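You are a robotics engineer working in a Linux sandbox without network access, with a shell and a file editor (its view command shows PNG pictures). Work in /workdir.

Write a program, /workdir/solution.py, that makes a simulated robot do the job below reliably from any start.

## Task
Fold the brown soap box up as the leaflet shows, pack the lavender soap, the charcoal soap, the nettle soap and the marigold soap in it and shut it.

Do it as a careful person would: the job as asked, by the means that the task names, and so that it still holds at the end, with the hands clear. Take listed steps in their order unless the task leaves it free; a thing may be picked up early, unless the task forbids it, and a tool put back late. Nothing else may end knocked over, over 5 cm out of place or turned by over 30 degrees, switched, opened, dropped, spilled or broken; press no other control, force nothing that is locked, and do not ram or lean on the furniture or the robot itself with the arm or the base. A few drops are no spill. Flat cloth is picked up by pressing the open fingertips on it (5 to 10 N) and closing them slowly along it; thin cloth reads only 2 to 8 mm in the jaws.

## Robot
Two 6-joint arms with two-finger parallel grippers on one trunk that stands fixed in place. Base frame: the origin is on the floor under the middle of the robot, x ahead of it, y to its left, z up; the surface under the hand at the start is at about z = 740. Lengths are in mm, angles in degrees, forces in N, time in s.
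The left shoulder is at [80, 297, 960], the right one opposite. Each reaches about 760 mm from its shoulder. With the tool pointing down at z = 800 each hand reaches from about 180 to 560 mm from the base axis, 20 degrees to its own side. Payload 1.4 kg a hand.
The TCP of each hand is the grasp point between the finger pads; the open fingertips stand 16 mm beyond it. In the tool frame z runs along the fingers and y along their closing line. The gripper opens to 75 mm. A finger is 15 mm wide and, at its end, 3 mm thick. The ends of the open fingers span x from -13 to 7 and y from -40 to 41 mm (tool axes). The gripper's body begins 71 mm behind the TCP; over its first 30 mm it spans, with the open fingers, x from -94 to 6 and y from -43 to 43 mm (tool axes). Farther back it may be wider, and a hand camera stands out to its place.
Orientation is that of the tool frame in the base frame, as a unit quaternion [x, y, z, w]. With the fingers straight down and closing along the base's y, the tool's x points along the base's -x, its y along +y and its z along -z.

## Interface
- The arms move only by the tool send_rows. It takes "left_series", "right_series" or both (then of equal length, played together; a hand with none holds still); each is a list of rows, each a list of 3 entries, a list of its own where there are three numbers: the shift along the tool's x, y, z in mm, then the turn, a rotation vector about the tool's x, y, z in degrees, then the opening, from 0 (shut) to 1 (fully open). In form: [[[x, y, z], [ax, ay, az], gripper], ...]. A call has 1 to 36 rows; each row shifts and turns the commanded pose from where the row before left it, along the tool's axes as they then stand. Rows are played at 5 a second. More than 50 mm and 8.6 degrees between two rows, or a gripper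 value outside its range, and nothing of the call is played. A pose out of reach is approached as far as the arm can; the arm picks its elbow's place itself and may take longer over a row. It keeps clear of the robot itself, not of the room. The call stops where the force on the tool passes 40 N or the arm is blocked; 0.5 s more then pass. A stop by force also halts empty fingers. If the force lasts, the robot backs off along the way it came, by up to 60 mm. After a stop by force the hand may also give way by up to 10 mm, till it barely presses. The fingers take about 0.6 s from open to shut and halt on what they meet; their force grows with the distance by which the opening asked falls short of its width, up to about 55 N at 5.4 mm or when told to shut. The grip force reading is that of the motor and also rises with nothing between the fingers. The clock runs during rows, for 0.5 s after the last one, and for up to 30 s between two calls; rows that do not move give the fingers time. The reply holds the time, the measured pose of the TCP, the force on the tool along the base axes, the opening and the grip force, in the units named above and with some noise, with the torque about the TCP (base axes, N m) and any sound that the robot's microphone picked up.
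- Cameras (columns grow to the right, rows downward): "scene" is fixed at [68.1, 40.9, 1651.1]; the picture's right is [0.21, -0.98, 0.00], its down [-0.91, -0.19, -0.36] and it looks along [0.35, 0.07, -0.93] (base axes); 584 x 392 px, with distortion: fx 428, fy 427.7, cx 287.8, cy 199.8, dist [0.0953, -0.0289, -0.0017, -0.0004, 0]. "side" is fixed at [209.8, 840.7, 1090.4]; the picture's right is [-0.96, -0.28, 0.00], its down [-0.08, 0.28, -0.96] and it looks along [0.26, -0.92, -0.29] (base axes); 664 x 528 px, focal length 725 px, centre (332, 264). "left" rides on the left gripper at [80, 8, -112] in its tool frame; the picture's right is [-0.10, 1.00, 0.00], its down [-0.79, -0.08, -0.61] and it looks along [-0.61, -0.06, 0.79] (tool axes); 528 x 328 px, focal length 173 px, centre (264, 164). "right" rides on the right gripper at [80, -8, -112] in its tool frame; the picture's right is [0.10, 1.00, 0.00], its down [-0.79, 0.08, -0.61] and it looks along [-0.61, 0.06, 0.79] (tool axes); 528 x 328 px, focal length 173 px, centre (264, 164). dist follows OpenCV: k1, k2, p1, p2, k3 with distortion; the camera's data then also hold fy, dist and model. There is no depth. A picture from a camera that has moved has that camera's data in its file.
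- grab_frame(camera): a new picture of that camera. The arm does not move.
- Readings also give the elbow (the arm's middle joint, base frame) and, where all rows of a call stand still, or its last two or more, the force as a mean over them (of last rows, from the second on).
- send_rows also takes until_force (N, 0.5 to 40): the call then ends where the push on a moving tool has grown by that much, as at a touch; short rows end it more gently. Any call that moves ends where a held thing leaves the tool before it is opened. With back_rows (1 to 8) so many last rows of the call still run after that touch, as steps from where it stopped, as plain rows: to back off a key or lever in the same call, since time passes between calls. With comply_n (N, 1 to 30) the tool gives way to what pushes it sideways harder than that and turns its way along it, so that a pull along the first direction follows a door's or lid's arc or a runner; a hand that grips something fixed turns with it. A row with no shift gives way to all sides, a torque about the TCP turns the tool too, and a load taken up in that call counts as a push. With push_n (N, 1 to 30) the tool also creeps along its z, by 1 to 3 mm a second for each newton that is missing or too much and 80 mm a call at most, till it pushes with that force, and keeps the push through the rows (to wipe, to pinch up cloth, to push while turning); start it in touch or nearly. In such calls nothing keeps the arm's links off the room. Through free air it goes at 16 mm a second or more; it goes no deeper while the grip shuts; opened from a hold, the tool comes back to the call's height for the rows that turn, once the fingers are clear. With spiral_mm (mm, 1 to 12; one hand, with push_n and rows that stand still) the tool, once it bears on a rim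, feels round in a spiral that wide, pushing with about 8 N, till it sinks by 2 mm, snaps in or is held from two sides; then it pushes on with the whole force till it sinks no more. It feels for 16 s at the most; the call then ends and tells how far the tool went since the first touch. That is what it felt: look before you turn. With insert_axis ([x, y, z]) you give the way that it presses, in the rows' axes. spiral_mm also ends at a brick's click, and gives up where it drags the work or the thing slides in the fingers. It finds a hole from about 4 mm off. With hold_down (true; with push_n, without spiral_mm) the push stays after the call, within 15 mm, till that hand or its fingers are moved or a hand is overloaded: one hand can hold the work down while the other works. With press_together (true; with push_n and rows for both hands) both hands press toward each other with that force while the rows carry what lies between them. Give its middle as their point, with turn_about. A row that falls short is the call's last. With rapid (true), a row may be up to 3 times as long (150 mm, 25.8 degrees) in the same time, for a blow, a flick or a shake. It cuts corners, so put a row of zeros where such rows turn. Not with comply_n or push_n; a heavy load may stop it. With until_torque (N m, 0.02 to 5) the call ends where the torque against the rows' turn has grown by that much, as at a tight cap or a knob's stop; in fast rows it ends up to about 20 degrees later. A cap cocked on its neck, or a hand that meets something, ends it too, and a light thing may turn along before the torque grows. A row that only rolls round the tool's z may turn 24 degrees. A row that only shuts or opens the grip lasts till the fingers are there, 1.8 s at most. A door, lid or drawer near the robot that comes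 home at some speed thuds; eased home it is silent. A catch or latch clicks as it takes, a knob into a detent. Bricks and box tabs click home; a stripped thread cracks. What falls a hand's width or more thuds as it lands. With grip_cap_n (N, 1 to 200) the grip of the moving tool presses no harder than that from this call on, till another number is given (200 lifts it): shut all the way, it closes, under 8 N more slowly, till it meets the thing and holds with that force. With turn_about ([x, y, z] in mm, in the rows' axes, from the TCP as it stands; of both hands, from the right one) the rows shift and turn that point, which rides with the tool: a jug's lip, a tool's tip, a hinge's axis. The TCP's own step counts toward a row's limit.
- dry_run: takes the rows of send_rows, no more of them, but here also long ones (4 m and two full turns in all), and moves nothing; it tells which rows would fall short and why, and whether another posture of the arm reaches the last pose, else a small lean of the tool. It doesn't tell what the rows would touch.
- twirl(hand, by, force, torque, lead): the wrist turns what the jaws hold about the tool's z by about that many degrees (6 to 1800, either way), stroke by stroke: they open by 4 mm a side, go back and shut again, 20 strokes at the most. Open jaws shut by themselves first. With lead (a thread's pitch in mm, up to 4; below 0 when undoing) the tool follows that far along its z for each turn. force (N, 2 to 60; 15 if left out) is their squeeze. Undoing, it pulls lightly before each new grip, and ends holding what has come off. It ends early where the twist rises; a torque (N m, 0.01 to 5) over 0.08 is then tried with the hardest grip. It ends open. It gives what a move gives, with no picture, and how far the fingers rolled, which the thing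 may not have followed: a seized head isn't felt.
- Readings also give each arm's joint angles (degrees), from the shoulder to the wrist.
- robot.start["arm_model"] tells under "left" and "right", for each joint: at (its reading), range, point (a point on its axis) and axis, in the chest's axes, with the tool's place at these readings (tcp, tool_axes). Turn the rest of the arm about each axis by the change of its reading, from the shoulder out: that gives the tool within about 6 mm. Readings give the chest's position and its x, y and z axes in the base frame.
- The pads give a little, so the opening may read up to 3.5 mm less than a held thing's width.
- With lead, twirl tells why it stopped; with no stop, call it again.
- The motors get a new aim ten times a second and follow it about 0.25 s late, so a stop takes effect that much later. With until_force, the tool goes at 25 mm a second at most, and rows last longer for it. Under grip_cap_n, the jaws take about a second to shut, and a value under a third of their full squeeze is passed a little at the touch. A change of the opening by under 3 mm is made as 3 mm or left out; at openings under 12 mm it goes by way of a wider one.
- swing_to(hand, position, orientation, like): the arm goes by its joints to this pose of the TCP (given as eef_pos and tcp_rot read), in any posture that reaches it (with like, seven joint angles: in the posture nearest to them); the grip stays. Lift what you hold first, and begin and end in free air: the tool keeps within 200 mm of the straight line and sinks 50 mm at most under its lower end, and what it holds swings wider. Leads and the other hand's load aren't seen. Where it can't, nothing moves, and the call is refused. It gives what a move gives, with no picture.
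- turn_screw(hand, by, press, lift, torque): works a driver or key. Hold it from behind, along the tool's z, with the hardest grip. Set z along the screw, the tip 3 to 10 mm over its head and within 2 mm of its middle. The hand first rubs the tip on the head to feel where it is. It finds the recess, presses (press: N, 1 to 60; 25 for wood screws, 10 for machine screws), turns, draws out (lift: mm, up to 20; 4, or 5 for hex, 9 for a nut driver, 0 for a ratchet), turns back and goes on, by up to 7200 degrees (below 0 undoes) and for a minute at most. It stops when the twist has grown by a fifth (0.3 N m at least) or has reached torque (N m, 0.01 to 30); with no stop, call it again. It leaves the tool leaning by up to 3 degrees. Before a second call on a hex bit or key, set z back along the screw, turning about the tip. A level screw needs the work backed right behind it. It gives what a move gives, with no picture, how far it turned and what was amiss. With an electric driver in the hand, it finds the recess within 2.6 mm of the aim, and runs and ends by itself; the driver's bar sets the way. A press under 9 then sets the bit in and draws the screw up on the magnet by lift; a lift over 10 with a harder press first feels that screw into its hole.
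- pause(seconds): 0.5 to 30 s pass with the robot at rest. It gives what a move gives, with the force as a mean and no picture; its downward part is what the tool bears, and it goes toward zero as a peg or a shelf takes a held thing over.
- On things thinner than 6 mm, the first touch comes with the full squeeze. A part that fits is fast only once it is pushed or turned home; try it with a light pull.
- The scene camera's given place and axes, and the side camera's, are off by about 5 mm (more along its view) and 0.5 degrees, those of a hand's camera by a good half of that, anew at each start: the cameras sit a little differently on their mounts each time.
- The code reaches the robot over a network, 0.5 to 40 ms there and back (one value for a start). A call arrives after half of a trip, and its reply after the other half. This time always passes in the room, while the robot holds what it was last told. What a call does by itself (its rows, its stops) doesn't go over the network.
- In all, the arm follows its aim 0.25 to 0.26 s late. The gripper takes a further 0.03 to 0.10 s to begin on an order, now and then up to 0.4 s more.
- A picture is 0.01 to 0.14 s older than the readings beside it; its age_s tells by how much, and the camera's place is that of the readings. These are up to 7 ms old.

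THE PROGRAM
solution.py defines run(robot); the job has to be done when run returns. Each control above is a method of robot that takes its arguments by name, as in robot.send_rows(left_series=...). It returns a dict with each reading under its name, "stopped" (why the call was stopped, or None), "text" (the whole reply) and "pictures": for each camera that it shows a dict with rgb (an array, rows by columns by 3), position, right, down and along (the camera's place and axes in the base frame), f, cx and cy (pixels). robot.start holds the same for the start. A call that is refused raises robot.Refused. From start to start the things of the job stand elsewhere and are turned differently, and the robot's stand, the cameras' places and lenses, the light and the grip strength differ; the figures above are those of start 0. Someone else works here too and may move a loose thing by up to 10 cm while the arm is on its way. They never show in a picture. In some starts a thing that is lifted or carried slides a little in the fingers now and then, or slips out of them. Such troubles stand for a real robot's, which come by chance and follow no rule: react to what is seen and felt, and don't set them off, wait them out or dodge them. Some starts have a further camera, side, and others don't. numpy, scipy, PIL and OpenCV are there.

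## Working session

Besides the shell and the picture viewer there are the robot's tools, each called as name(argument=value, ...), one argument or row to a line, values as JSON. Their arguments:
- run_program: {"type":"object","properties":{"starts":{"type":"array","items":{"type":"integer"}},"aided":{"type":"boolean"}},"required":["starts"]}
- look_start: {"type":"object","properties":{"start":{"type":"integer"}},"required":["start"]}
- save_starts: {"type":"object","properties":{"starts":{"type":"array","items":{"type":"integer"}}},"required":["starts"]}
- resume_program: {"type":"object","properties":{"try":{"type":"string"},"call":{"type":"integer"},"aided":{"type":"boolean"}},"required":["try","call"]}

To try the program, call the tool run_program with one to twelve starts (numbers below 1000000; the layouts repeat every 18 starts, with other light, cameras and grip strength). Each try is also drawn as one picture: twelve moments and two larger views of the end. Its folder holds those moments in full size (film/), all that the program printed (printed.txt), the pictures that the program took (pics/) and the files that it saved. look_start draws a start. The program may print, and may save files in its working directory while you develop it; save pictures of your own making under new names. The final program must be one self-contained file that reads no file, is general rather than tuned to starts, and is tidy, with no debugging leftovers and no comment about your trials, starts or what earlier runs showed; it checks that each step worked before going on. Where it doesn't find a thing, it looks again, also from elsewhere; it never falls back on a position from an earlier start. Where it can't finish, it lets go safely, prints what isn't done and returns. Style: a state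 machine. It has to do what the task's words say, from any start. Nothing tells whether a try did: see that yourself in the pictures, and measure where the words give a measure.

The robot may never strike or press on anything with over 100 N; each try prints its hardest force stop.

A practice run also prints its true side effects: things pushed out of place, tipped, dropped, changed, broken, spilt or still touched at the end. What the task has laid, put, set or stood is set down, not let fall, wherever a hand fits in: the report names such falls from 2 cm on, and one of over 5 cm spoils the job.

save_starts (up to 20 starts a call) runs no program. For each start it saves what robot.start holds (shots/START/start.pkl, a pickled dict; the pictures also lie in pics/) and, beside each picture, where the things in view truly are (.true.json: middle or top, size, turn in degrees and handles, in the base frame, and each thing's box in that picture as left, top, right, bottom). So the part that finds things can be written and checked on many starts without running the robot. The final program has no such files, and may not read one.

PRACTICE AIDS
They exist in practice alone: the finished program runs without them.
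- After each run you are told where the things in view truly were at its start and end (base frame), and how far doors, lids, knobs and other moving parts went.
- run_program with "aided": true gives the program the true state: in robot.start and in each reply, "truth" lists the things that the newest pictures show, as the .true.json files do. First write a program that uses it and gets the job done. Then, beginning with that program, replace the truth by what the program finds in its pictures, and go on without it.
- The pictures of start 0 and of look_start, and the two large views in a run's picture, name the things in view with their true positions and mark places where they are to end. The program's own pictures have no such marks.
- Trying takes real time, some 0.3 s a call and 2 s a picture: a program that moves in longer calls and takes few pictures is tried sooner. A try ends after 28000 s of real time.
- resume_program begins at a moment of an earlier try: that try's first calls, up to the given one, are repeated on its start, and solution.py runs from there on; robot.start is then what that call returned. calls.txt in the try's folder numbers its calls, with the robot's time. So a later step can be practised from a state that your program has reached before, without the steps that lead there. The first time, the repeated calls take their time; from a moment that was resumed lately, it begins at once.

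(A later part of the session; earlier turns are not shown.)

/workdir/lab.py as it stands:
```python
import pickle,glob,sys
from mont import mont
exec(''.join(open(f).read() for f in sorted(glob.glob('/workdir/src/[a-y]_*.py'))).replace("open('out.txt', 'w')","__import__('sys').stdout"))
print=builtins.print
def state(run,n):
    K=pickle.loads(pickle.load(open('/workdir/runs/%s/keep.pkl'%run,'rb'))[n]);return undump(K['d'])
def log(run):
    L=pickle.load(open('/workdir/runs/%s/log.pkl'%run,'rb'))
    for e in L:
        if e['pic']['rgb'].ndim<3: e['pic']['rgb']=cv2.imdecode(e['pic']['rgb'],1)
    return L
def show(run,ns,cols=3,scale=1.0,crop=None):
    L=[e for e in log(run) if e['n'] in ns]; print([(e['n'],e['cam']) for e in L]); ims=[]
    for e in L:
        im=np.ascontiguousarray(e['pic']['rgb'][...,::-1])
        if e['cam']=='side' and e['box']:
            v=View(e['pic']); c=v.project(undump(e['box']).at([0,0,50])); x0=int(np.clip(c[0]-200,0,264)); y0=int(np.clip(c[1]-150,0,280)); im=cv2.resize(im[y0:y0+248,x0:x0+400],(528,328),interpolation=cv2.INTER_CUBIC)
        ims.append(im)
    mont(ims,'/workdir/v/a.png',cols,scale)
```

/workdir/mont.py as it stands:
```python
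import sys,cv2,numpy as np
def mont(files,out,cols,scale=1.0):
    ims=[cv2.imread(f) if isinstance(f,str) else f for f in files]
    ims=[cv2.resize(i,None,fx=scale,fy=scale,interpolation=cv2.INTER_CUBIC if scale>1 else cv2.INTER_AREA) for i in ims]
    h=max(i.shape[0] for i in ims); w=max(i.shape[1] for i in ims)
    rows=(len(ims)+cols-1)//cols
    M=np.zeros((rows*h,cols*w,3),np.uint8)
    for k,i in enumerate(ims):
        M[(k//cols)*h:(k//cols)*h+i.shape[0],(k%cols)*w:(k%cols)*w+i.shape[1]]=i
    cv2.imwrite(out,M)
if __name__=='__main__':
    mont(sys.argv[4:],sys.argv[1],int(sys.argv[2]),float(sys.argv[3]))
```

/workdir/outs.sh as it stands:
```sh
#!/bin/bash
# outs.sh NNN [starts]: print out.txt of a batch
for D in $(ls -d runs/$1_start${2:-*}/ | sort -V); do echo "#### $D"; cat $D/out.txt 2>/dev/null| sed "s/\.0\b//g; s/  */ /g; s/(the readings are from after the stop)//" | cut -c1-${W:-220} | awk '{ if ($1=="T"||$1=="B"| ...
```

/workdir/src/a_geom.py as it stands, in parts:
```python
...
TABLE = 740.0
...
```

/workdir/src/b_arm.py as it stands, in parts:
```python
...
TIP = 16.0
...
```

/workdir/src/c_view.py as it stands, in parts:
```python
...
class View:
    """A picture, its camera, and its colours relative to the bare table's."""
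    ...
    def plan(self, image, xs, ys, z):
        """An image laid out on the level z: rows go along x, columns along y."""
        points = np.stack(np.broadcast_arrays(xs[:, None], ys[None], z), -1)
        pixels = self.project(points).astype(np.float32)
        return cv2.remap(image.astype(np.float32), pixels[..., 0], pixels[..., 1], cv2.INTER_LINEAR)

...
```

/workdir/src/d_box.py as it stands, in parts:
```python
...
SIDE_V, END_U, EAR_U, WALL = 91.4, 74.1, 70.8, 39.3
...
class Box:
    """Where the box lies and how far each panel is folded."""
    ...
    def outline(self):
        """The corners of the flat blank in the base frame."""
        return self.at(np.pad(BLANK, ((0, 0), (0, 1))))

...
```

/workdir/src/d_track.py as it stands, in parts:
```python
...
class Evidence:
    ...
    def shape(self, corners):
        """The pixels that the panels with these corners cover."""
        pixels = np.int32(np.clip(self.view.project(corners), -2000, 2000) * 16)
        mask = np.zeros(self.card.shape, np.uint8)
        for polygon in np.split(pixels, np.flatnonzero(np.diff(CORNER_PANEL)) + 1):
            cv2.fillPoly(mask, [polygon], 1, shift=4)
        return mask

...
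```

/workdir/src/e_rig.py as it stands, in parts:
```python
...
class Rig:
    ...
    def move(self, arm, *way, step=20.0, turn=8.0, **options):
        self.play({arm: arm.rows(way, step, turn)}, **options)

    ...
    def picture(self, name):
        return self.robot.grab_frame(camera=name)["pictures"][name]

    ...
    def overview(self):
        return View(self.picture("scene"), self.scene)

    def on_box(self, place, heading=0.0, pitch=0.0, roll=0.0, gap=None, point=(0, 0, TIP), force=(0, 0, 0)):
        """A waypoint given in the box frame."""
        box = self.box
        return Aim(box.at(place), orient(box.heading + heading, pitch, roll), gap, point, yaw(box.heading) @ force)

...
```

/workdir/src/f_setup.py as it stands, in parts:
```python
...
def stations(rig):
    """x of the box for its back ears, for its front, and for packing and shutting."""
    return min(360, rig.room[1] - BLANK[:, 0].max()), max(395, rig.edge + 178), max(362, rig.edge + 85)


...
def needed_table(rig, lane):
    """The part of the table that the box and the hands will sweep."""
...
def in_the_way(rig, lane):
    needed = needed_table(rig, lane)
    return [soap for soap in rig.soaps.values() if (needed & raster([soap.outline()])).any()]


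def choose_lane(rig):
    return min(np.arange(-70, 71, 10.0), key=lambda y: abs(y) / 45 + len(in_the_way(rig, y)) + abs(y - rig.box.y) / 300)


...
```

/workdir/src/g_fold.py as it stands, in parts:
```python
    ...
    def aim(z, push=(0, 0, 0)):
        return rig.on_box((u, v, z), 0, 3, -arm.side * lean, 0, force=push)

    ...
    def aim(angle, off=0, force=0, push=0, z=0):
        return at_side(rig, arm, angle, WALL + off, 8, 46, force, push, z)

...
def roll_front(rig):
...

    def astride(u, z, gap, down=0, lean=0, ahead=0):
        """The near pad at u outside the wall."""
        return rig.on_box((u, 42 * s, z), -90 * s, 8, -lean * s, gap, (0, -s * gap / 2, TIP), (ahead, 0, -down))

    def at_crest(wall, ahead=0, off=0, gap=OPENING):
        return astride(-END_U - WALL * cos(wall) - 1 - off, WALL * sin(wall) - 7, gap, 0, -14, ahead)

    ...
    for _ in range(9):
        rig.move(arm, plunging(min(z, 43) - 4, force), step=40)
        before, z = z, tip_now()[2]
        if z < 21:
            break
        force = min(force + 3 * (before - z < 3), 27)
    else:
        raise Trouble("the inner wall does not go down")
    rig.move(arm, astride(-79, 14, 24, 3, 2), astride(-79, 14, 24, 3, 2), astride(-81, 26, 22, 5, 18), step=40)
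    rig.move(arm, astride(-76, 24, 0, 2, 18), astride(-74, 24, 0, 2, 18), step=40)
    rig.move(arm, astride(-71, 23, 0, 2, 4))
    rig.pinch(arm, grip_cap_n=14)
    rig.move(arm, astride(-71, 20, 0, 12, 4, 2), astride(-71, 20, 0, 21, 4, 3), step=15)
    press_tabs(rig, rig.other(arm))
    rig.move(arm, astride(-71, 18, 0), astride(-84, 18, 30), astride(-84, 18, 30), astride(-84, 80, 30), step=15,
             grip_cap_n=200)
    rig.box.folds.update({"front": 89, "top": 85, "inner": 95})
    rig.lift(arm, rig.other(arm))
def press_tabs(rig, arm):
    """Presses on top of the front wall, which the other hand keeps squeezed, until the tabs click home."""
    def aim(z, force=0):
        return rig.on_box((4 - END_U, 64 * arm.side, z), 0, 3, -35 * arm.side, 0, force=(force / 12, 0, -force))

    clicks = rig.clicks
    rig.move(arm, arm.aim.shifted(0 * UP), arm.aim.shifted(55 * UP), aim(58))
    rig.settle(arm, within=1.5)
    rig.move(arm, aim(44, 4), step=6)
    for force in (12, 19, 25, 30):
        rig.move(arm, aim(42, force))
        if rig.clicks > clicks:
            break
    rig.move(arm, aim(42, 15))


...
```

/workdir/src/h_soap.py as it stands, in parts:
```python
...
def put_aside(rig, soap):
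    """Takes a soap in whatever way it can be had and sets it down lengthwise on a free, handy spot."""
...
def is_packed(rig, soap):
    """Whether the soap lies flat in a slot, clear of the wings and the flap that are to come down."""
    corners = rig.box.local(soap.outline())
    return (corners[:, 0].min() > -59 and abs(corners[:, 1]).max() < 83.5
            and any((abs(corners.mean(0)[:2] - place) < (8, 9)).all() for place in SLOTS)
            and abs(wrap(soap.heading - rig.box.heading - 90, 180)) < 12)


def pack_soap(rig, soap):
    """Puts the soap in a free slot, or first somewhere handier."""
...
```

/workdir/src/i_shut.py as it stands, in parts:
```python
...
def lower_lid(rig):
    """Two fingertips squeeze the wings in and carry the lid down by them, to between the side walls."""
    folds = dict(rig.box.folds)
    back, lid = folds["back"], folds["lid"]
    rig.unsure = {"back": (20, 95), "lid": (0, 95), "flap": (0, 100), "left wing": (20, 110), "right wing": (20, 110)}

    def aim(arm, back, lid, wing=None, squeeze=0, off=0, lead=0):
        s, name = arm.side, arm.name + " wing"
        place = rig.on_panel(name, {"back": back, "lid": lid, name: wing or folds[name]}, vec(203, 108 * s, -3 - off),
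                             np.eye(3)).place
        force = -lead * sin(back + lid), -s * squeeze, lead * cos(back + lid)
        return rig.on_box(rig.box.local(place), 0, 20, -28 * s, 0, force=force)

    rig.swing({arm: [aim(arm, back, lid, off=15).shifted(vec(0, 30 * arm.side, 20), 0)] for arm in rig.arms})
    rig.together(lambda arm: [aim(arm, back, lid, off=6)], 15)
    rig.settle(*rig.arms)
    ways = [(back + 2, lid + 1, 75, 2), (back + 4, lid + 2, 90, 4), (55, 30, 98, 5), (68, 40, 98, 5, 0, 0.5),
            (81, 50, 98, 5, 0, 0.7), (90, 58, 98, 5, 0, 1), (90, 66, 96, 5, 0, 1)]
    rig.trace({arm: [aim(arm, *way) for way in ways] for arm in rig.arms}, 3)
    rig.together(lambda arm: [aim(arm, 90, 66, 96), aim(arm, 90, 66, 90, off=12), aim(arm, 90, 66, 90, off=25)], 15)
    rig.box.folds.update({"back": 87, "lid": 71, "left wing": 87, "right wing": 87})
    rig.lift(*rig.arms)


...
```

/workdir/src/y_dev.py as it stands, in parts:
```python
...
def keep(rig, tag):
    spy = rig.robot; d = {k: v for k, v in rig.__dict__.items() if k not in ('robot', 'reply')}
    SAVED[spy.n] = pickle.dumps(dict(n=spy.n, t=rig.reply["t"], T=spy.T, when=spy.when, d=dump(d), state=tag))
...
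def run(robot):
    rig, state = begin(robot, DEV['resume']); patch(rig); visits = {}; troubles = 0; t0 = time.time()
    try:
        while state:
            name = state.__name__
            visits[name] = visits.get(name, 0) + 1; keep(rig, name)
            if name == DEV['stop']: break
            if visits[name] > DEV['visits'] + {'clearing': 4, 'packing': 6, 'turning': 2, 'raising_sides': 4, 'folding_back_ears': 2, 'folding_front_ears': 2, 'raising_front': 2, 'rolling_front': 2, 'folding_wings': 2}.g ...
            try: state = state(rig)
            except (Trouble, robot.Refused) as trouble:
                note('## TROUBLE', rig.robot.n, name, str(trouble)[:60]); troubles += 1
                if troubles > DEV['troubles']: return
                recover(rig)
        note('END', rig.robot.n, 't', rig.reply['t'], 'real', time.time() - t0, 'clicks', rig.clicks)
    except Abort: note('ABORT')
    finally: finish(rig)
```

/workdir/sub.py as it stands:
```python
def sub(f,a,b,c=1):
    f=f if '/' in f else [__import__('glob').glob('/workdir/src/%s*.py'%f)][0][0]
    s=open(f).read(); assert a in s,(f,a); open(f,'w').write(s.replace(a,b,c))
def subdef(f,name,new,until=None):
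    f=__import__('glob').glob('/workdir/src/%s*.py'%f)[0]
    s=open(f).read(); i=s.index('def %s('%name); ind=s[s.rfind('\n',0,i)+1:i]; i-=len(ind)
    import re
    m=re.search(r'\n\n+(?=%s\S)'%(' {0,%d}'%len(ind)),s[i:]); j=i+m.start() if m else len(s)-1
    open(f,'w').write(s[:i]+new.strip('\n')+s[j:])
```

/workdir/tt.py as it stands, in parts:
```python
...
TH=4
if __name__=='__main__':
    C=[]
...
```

```bash
cd /workdir; cat runs/091_start0/out.txt
```

```text
390 0 8 ['3a4', 'ok', 'ok', 'ok', '3a8', '5b20', '3a37', '3a45', '3a7']
390 0 18 ['ok', 'ok', 'ok', 'ok', '5b21', '5b20', 'ok', 'ok', 'ok']
390 0 28 ['ok', 'ok', 'ok', 'ok', '5b21', '5b20', 'ok', 'ok', 'ok']
390 20 8 ['ok', 'ok', 'ok', 'ok', '3a5', '5b19', '3a37', '3a45', '3a5']
390 20 18 ['ok', 'ok', 'ok', 'ok', '5b17', '5b19', 'ok', 'ok', 'ok']
390 20 28 ['ok', 'ok', 'ok', 'ok', '5b17', '5b19', 'ok', 'ok', 'ok']
390 70 8 ['ok', 'ok', 'ok', 'ok', '5b8', '5b22', '3a35', '3a42', 'ok']
390 70 18 ['ok', 'ok', 'ok', 'ok', '5b8', '5b22', 'ok', 'ok', 'ok']
390 70 28 ['ok', 'ok', 'ok', 'ok', '5b8', '5b22', 'ok', 'ok', 'ok']
450 0 8 ['ok', 'ok', 'ok', 'ok', 'ok', 'ok', '3a33', '3a34', 'ok']
450 0 18 ['ok', 'ok', 'ok', 'ok', 'ok', 'ok', 'ok', 'ok', 'ok']
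450 0 28 ['ok', 'ok', 'ok', 'ok', 'ok', 'ok', 'ok', 'ok', 'ok']
450 70 8 ['ok', 'ok', 'ok', 'ok', 'ok', 'ok', '3a32', '3a29', 'ok']
450 70 18 ['ok', 'ok', 'ok', 'ok', 'ok', 'ok', 'ok', 'ok', 'ok']
450 70 28 ['ok', 'ok', 'ok', 'ok', 'ok', 'ok', 'ok', 'ok', 'ok']
```

```bash
cd /workdir; python3 - <<'EOF'
from sub import *
sub('g_','''    def astride(u, z, gap, down=0, lean=0, ahead=0):
        """The near pad at u outside the wall."""
        return rig.on_box((u, 42 * s, z), -90 * s, 8, -lean * s, gap, (0, -s * gap / 2, TIP), (ahead, 0, -down))
''','''    def astride(u, z, gap, down=0, lean=0, ahead=0, pitch=18):
        """The near pad at u outside the wall."""
        return rig.on_box((u, 42 * s, z), -90 * s, pitch, -lean * s, gap, (0, -s * gap / 2, TIP), (ahead, 0, -down))
''')
sub('g_','gap, 0, -14, ahead)','gap, 0, -14, ahead, 8)')
sub('g_','''    rig.move(arm, astride(-79, 14, 24, 3, 2), astride(-79, 14, 24, 3, 2), astride(-81, 26, 22, 5, 18), step=40)
''','''    rig.move(arm, *[astride(-79, 14, 24, 3, 2, pitch=8)] * 2, astride(-81, 26, 22, 5, 18), step=40)
''')
sub('g_','(4 - END_U, 64 * arm.side, z), 0, 3, -35 * arm.side','(4 - END_U, 64 * arm.side, z), 0, 0, -37 * arm.side')
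sub('g_','for force in (12, 19, 25, 30):','for force in (12, 17, 22, 26):')
sub('g_','''    rig.move(arm, aim(42, 15))
''','''    rig.move(arm, aim(42, 18))
''')
sub('i_','''    ways = [(back + 2, lid + 1, 75, 2), (back + 4, lid + 2, 90, 4), (55, 30, 98, 5), (68, 40, 98, 5, 0, 0.5),
            (81, 50, 98, 5, 0, 0.7), (90, 58, 98, 5, 0, 1), (90, 66, 96, 5, 0, 1)]
''','''    ways = [(back + 2, lid + 1, 75, 2), (back + 4, lid + 2, 92, 4.5), (55, 30, 105, 6), (68, 40, 105, 6.5, 0, 0.5),
            (81, 50, 105, 6.5, 0, 0.7), (90, 58, 105, 6.5, 0, 1), (90, 67, 102, 6, 0, 1)]
''')
sub('i_','[aim(arm, 90, 66, 96), aim(arm, 90, 66, 90, off=12), aim(arm, 90, 66, 90, off=25)], 15)','[aim(arm, 90, 67, 96), aim(arm, 90, 67, 90, off=12), aim(arm, 90, 67, 90, off=25)], 12)')
EOF
ls -d runs/07[3-9]* runs/08* | tr '\n' ' '; ls shots | tr '\n' ' '; cat src/c_view.py | sed -n 1,110p
```

```text
runs/073_start0 runs/073_start10 runs/073_start14 runs/073_start17 runs/073_start3 runs/073_start9 runs/074_start0 runs/075_start0 runs/076_start3 runs/077_start17 runs/078_start17 runs/079_start17 runs/080_start17 runs/081_start19 runs/081_start20 runs/081_start23 runs/081_start24 runs/081_start25 runs/081_start26 runs/081_start29 runs/081_start31 runs/081_start33 runs/081_start34 runs/082_start33 runs/083_start23 runs/084_start19 runs/085_start19 runs/086_start19 runs/087_start22 runs/087_start28 runs/087_start30 runs/087_start38 runs/087_start41 runs/087_start43 runs/087_start44 runs/087_start47 runs/087_start49 runs/087_start52 runs/088_start44 runs/089_start52 0 1 10 11 12 13 14 15 16 17 2 3 4 5 6 7 8 9 
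# ---------------------------------------------------------------- pictures

def camera_axes(picture):
    axes = np.column_stack([picture[key] for key in ("right", "down", "along")])
    return Rotation.from_matrix(axes).as_matrix()


class View:
    """A picture, its camera, and its colours relative to the bare table's."""

    def __init__(self, picture, place=None):
        self.picture = picture
        self.position, self.axes = place or (np.array(picture["position"], float), camera_axes(picture))
        rgb = cv2.GaussianBlur(np.asarray(picture["rgb"], np.float32), (0, 0), 0.6) + 4
        self.height, self.width = rgb.shape[:2]
        grey = rgb.mean(2)
        warm = np.log(rgb[..., 0] / rgb[..., 2])
        green = np.log(rgb[..., 1] / np.sqrt(rgb[..., 0] * rgb[..., 2]))
        bright = grey > np.percentile(grey, 50)
        counts, edges = np.histogram(warm[bright], np.arange(-0.5, 1.5, 0.02))
        counts = counts * (edges[:-1] < np.percentile(warm[bright], 45))
        table = bright & (abs(warm - edges[np.convolve(counts, np.ones(5), "same").argmax()] - 0.01) < 0.08)
        self.grey = grey / np.median(grey[table])
        self.warm = warm - np.median(warm[table])
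        self.green = green - np.median(green[table])

    def local(self, points):
        return (np.asarray(points, float) - self.position) @ self.axes

    def pixels(self, local):
        """Pixels of points given in the camera's axes."""
        c = self.picture
        depth = np.maximum(local[..., 2], 1.0)
        x, y = local[..., 0] / depth, local[..., 1] / depth
        if c.get("dist") is not None:
            k1, k2, p1, p2, k3 = c["dist"]
            r2 = np.minimum(x * x + y * y, 1.5)
            gain = 1 + k1 * r2 + k2 * r2 ** 2 + k3 * r2 ** 3
            x, y = (x * gain + 2 * p1 * x * y + p2 * (r2 + 2 * x * x),
                    y * gain + p1 * (r2 + 2 * y * y) + 2 * p2 * x * y)
        return np.stack([c["f"] * x + c["cx"], c.get("fy", c["f"]) * y + c["cy"]], -1)

    def project(self, points):
        return self.pixels(self.local(points))

    def shows(self, pixels, border=3):
        x, y = pixels[..., 0], pixels[..., 1]
        return (x > border) & (x < self.width - 1 - border) & (y > border) & (y < self.height - 1 - border)

    def plan(self, image, xs, ys, z):
        """An image laid out on the level z: rows go along x, columns along y."""
        points = np.stack(np.broadcast_arrays(xs[:, None], ys[None], z), -1)
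        pixels = self.project(points).astype(np.float32)
        return cv2.remap(image.astype(np.float32), pixels[..., 0], pixels[..., 1], cv2.INTER_LINEAR)

    def cardness(self):
        """1 on card, -1 on what is plainly something else, 0 where it is too dark to tell."""
        card = np.clip((self.warm - 0.28) / 0.1, -1, 1)
        card = np.minimum(card, np.clip((1.05 - self.warm) / 0.1, -1, 1))
        card = np.minimum(card, np.clip((0.22 - abs(self.green)) / 0.05, -1, 1))
        return card * (self.grey > 0.33)


def sample(image, pixels):
    return map_coordinates(image, [pixels[..., 1], pixels[..., 0]], order=1, mode="nearest")


def peak(strength, places):
    """Place and height of each row's strongest response, between the samples."""
    best = strength.argmax(1)
    near = np.clip(best[:, None] + np.arange(-2, 3), 0, len(places) - 1)
    weight = np.take_along_axis(strength, near, 1).clip(1e-6) ** 2
    return (weight * places[near]).sum(1) / weight.sum(1), strength.max(1)


def normals(view, points, along, outward):
    """Pixels of edge points, and the edges' outward normals in the picture."""
    pixels = view.project(points)
    run = view.project(points + along) - pixels
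    normal = np.column_stack([-run[:, 1], run[:, 0]]) / (np.linalg.norm(run, axis=1)[:, None] + 1e-9)
    return pixels, normal * np.sign(((view.project(points + outward) - pixels) * normal).sum(1))[:, None]


# Outlines of an open finger in the tool frame: two ends, and the way out of the finger.
FINGER_EDGES = [((-7.8, 37.5, 11.2), (-20.3, 37.5, -4.8), (0, -1, 0)),
                ((-20.3, 37.5, -4.8), (-33.6, 37.5, -26.8), (0, -1, 0)),
                ((8, 40.3, 11.2), (8, 43.5, -6.8), (0, 1, 0)),
                ((8, 43.5, -9.8), (8, 56.4, -40.8), (0, 1, 0))]


def find_eye_shift(arm, pictures):
    """How far the hand camera sits off its given place, from the open fingers' outline."""
    edges = np.array([np.array(edge) * [1, sign, 1] for edge in FINGER_EDGES for sign in (1, -1)])
    a, b, outward = np.repeat(edges, 9, 0).transpose(1, 0, 2)
    points = a + (b - a) * np.tile(np.linspace(0.1, 0.9, 9), len(edges))[:, None]
    view = View(pictures[0], arm.eye)
    grey = np.mean([View(picture).grey for picture in pictures], 0)
    shift = np.zeros(3)
    for reach in (14, 10, 6, 4, 3):
        pixels, normal = normals(view, points - shift, (b - a) / 50, outward)
        steps = np.arange(-reach - 1, reach + 1.1, 0.5)
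        line = sample(grey, pixels[:, None] + normal[:, None] * steps[:, None])
        rise = line[:, 4:] - line[:, :-4]
        rough = peak(rise / (line[:, :-4] + 0.15), steps[2:-2])[0]
        found = pixels + normal * peak(rise * (abs(steps[2:-2] - rough[:, None]) < 2.2), steps[2:-2])[0][:, None]
        shift = least_squares(lambda s: ((view.project(points - s) - found) * normal).sum(1), shift,
                              loss="cauchy", f_scale=max(0.4, reach / 6)).x
    return shift
```

```bash
cd /workdir; cat > tc.py <<'EOF'
from lab import *
RUNS={0:'073_start0',1:'081_start19',2:'087_start38',3:'073_start3',4:'087_start22',5:'087_start41',6:'081_start24',7:'087_start43',8:'087_start44',9:'073_start9',10:'087_start28',11:'087_start47',12:'087_start30',13:'087_start49',14:'073_start14',15:'081_start33',16:'087_start52',17:'073_start17'}
def load(run):
    K=pickle.load(open('runs/%s/keep.pkl'%run,'rb'))
    n=min(k for k in K if pickle.loads(K[k])['state']=='clearing')
    rig=object.__new__(Rig); rig.__dict__.update(state(run,n)); rig.left,rig.right=rig.arms
    e=[e for e in log(run) if e['cam']=='scene' and e['n']<=n][-1]
    rig.overview=lambda: View(e['pic'],rig.scene); rig.allows=lambda *a: True; rig.T=e['T']
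    return rig
def px(P): return np.int32(np.c_[(520-np.asarray(P)[:,1]),(800-np.asarray(P)[:,0])]/2.5)
if __name__=='__main__':
  ims=[]
  for l in [int(a) for a in sys.argv[1:]] or range(18):
    rig=load(RUNS[l]); v=rig.overview(); rig.lane=choose_lane(rig)
    xs,ys=np.arange(800,100,-2.5),np.arange(520,-520,-2.5)
    im=np.uint8(np.dstack([v.plan(v.picture['rgb'][...,c],xs,ys,TABLE) for c in (2,1,0)])).copy()
    def shade(mask,col):
        m=cv2.resize(np.uint8(mask[::-1,::-1]),(im.shape[1],im.shape[0]),interpolation=0)
        cv2.drawContours(im,cv2.findContours(m,cv2.RETR_LIST,cv2.CHAIN_APPROX_SIMPLE)[0],-1,col,1)
    shade(needed_table(rig,rig.lane),(0,0,255)); out=[]
    if hasattr(rig,'fixtures') or 'find_fixtures' in globals():
        find_fixtures(rig); shade(rig.fixtures,(255,0,255))
    def carry(rig,soap,plan):
        g=plan[1]; cv2.polylines(im,[px(g.outline())],True,(255,0,0),1); cv2.line(im,*map(tuple,px([(soap.x,soap.y),(g.x,g.y)]).tolist()),(255,0,0),1)
        out.append('%s %s (%.0f,%.0f,%.0f)->(%.0f,%.0f,%.0f)%s'%(soap.name[:3],plan[0].name[0],soap.x,soap.y,soap.heading,g.x,g.y,g.heading,plan[2:])); rig.soaps[soap.name]=g
    def draw(rig,soap,*a): out.append('DRAW %s (%.0f,%.0f,%.0f)'%(soap.name,soap.x,soap.y,soap.heading)); del rig.soaps[soap.name]
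    globals().update(carry_soap=carry,draw_soap=draw)
    for _ in range(5):
        w=in_the_way(rig,rig.lane)
        if w: put_aside(rig,w[0])
    rig.box=Box(stations(rig)[2],rig.lane,0); n=len(out); rig.box.fixed.add('front')
    for _ in range(7):
        loose=[s for s in rig.soaps.values() if not is_packed(rig,s)]
        if loose: pack_soap(rig,min(loose,key=lambda soap: np.hypot(soap.x - rig.box.x, soap.y - rig.box.y)))
    print(l,'lane',rig.lane,out[:n],'|',[o for o in out[n:] if 'DRAW' in o or ',90)(' not in o or not o.endswith(' 0)')])
    cv2.putText(im,str(l),(5,20),0,0.7,(0,255,255),2); ims.append(im)
  mont(ims,'v/a.png',5 if len(ims)>6 else 3,1.0)
EOF
export OMP_NUM_THREADS=1 OPENBLAS_NUM_THREADS=1; time python3 tc.py
```

```text
Traceback (most recent call last):
  File "/workdir/tc.py", line 30, in <module>
    if w: put_aside(rig,w[0])
          ~~~~~~~~~^^^^^^^^^^
  File "<string>", line 1744, in put_aside
  File "<string>", line 1704, in carry_soap
  File "<string>", line 1667, in pick_soap
  File "<string>", line 981, in swing
  File "<string>", line 941, in play
  File "<string>", line 917, in send
AttributeError: 'Rig' object has no attribute 'robot'. Did you mean: 'room'?

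real	0m1.269s
user	0m1.112s
sys	0m0.112s
```

View /workdir/v/a.png

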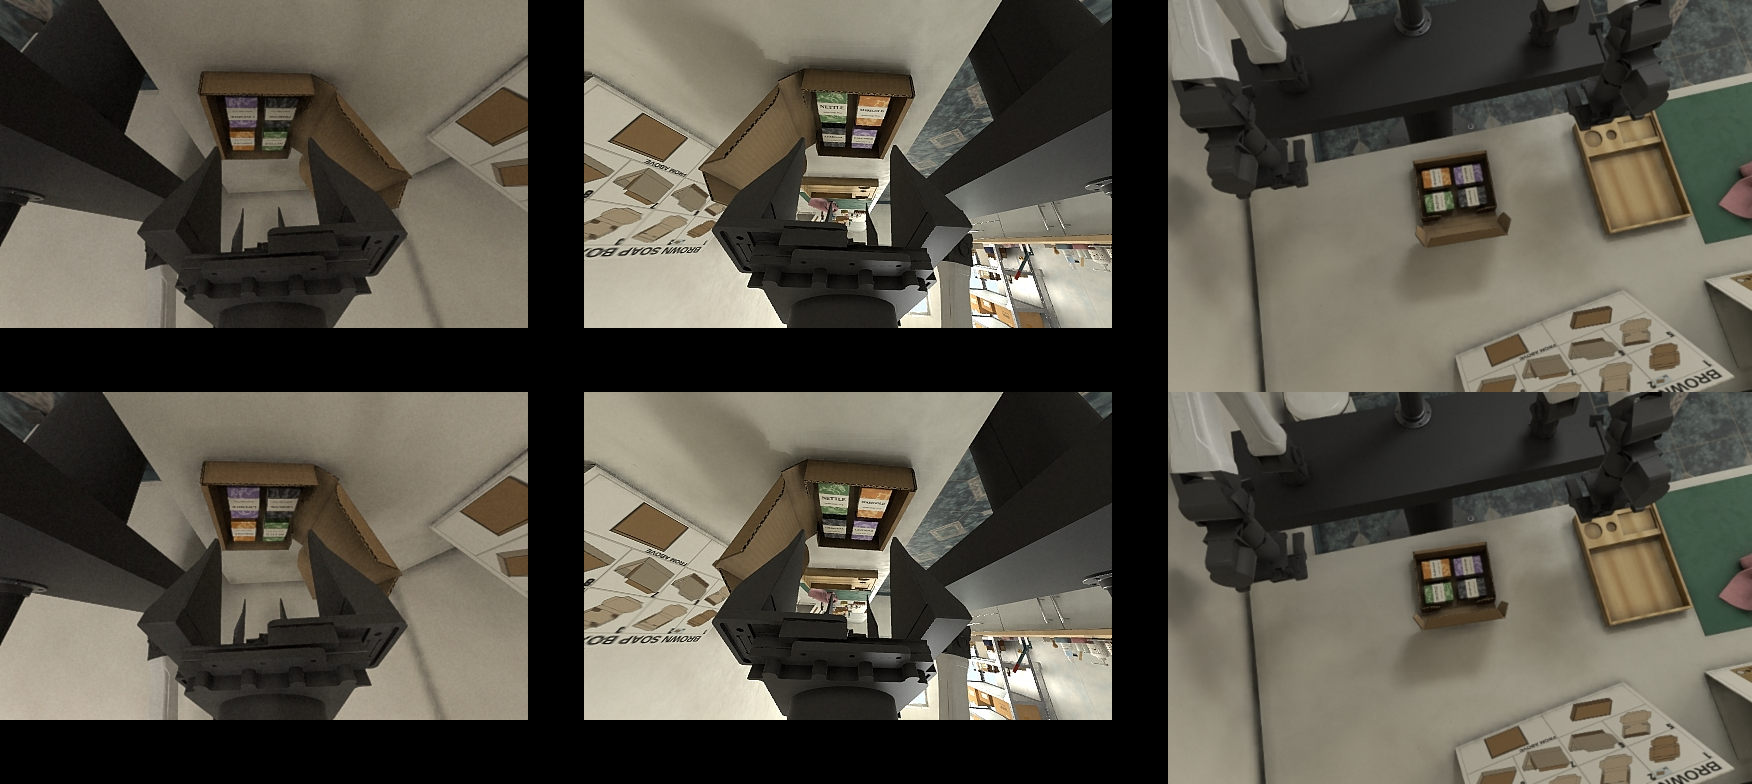

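```bash
cd /workdir; sed -i 's/globals().update(carry_soap=carry,draw_soap=draw)/put_aside.__globals__.update(carry_soap=carry,draw_soap=draw)/' tc.py; export OMP_NUM_THREADS=1 OPENBLAS_NUM_THREADS=1; time python3 tc.py
```

```text
0 lane 60.0 ['lav l (343,278,17)->(285,305,0)(0, 0, 0)'] | []
1 lane 0.0 ['lav l (449,282,67)->(450,285,0)(0, 0, 0)', 'net r (463,-134,-81)->(450,-210,0)(0, 0, 0)'] | ['cha l (552,321,26)->(338,43,90)(0, 180, 12)']
2 lane 0.0 ['DRAW lavender (288,74,-10)', 'DRAW charcoal (509,98,-34)'] | []
3 lane 0.0 ['lav l (303,156,-29)->(510,210,0)(0, 0, 6)', 'cha l (424,136,-69)->(520,290,0)(0, 0, 6)'] | ['lav l (510,210,0)->(398,43,90)(0, 180, 6)', 'net r (539,-258,-42)->(398,-43,90)(0, 0, 6)', 'cha l (520,290,0)->(338,43,90)(0, 180, 6)']
4 lane 0.0 ['net r (300,-234,-16)->(485,-225,0)(0, 0, 0)'] | ['cha l (523,232,-58)->(338,43,90)(0, 180, 6)']
5 lane -10.0 [] | ['mar r (563,-293,52)->(398,-53,90)(0, 0, 18)', 'DRAW charcoal (675,161,88)']
6 lane 0.0 ['cha l (580,156,34)->(445,180,0)(0, 0, 30)'] | []
7 lane 0.0 ['lav l (310,247,22)->(350,285,0)(0, 0, 0)', 'mar r (369,-280,-81)->(355,-300,0)(0, 0, 0)'] | ['net r (212,-298,32)->(350,-380,0)(-15, -15, 0)']
8 lane -20.0 ['net r (463,-239,68)->(450,-245,0)(0, 0, 0)', 'mar r (356,-230,-67)->(355,-245,0)(0, 0, 0)'] | []
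9 lane 10.0 ['net r (361,-171,-34)->(360,-170,0)(0, 0, 0)'] | ['lav l (612,245,-58)->(338,53,90)(0, 180, 41)']
10 lane 0.0 [] | []
11 lane 0.0 ['DRAW lavender (262,111,-34)', 'DRAW charcoal (363,151,-4)'] | ['net r (227,-268,84)->(290,-275,0)(270, 270, 0)']
12 lane 20.0 ['lav l (345,276,51)->(350,295,0)(0, 0, 0)'] | []
13 lane 30.0 ['cha l (476,240,45)->(455,245,0)(0, 0, 0)'] | ['net r (631,-194,-72)->(430,-280,0)(90, 90, 36)']
14 lane -10.0 [] | ['mar r (552,-249,-21)->(338,-53,90)(0, 0, 12)']
15 lane 0.0 [] | []
16 lane 0.0 ['cha l (438,132,20)->(435,180,0)(0, 0, 0)'] | []
17 lane -20.0 ['cha l (593,182,-22)->(460,190,0)(0, 0, 24)'] | ['net r (524,-224,-0)->(398,-63,90)(0, 0, 6)']
real	0m19.781s
user	0m18.842s
sys	0m0.768s
```

View /workdir/v/a.png

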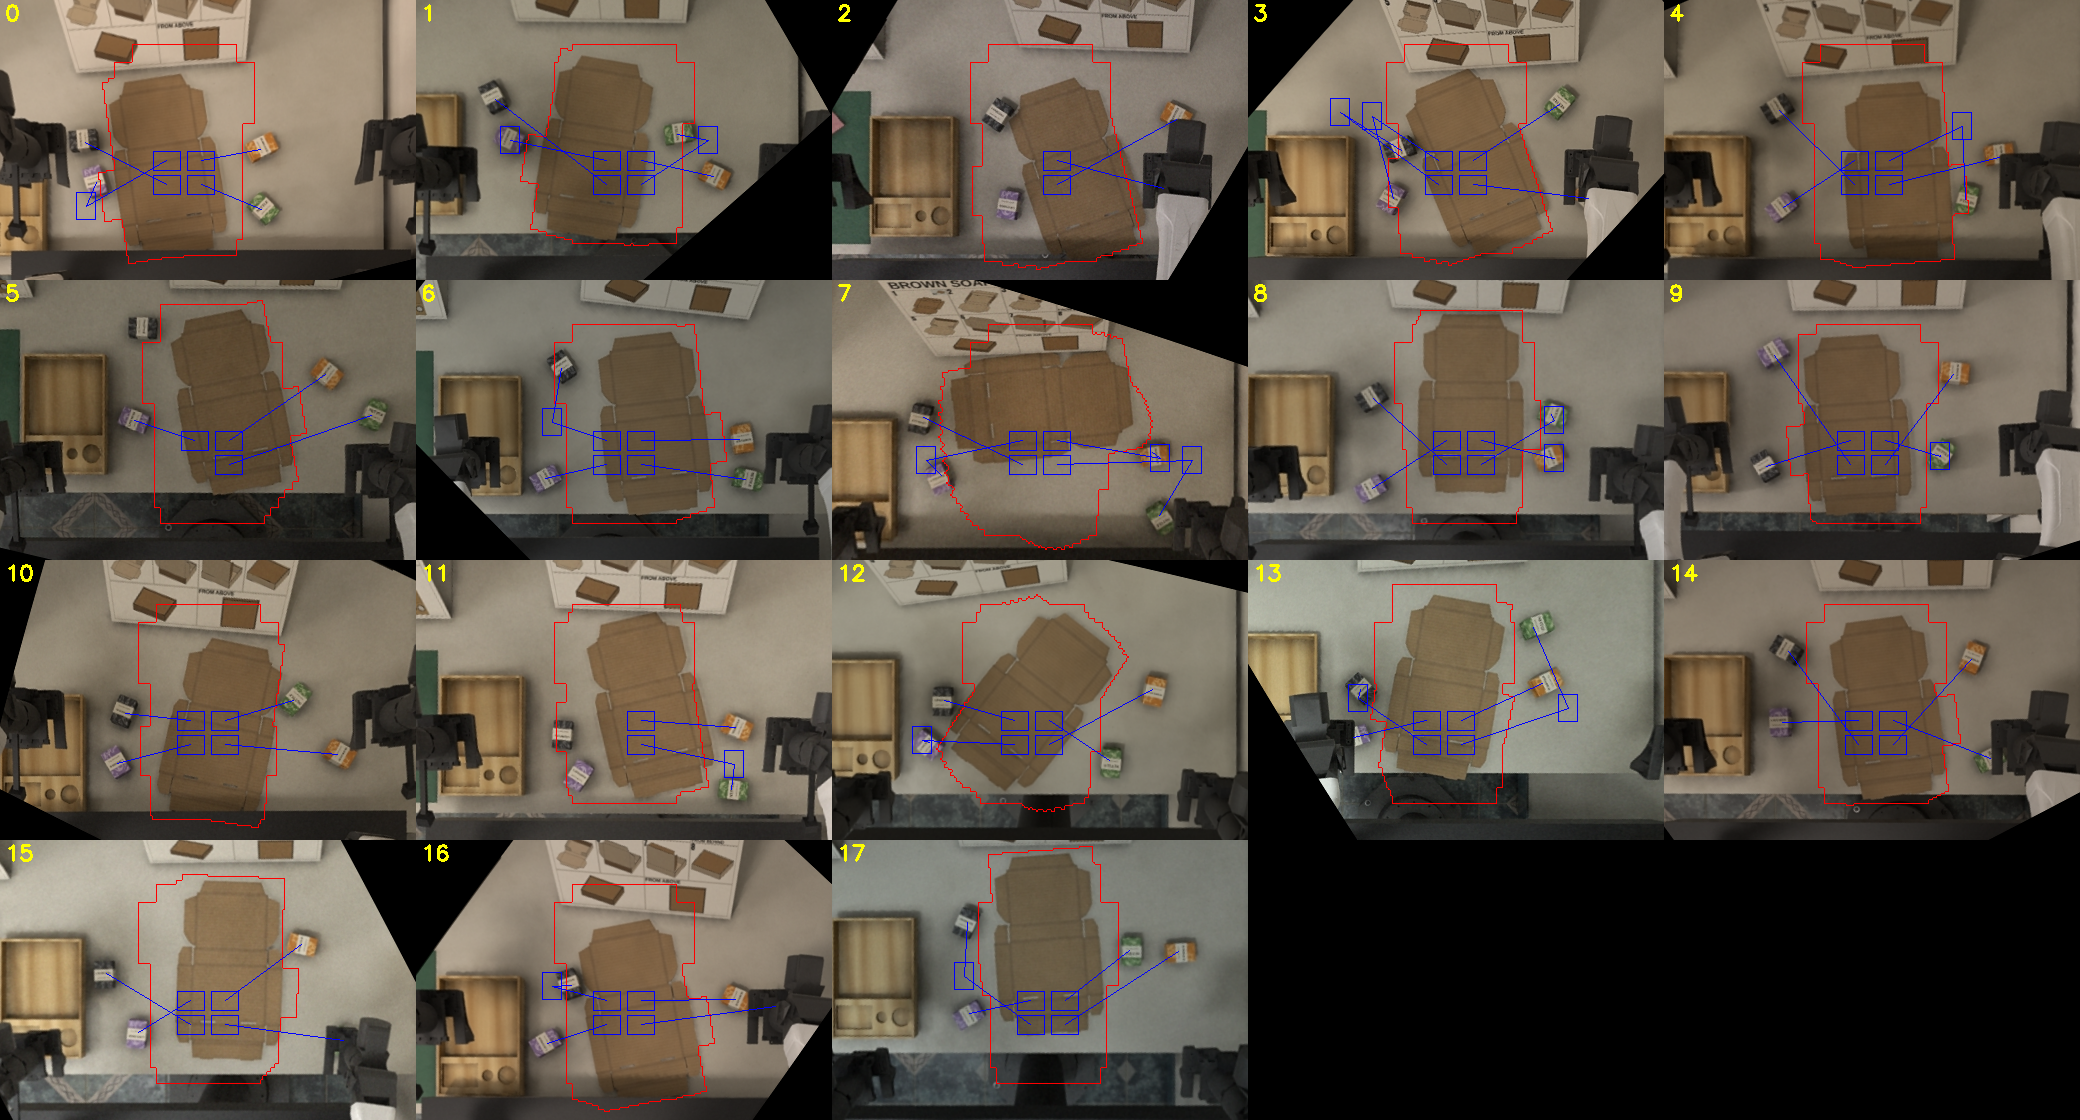

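```bash
cd /workdir; ./outs.sh 087 47 | head -16 | cut -c1-160; python3 - <<EOF
from lab import *
last=None
for e in log('087_start47'):
    s={k[:4]:(v['centre'][:2],v.get('yaw')) for k,v in e['T'].items() if 'soap' in k or 'crate' in k}
    if s!=last: print(e['n'],{k:v for k,v in s.items() if not last or last.get(k)!=v})
    last=s
EOF
```

```text
#### runs/087_start47/

survey 379,-75,13 edge 160 room [148. 667.] stations [360 395 362]
off [ 0.5 -4.9 0.3]
 > draw_soap 43 lavender
 > carry_soap 53 lavender left (318,162,-32) ->(275,180) (0, 0, 0)
 > draw_soap 74 charcoal T 379,-75,13 
 > turn_blank 87 T 383,-14,3 
 > raise_side 102 left T 383,-13,3 LS=84 LFE=-18 LBE=-18 
 > raise_side 141 right T 383,-8,4 RS=47 
 > raise_side 180 right T 383,-7,4 RS=85 RFE=-37 RBE=-37 
 > shift_box 203 360 T 358,-3,0 
 > fold_ear 218 left 1 T 357,-2,0 LBE=93 
 > fold_ear 240 right 1 T 356,-4,0 RBE=95 
 > tip_tray 262 T 358,-5,1 B=6 
 > tip_tray 284 T 361,-6,1 B=12 
2 {'lave': ([262.0, 114.0], 147.0), 'char': ([362.0, 155.0], -5.0), 'nett': ([229.0, -262.0], -96.0), 'mari': ([381.0, -272.0], -113.0), 'gift': ([358.0, 350.0], -90.0)}
51 {'lave': ([318.0, 165.0], 147.0), 'char': ([393.0, 160.0], -6.0)}
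73 {'lave': ([277.0, 184.0], 180.0)}
81 {'char': ([412.0, 227.0], 0.0), 'gift': ([358.0, 351.0], -90.0)}
```

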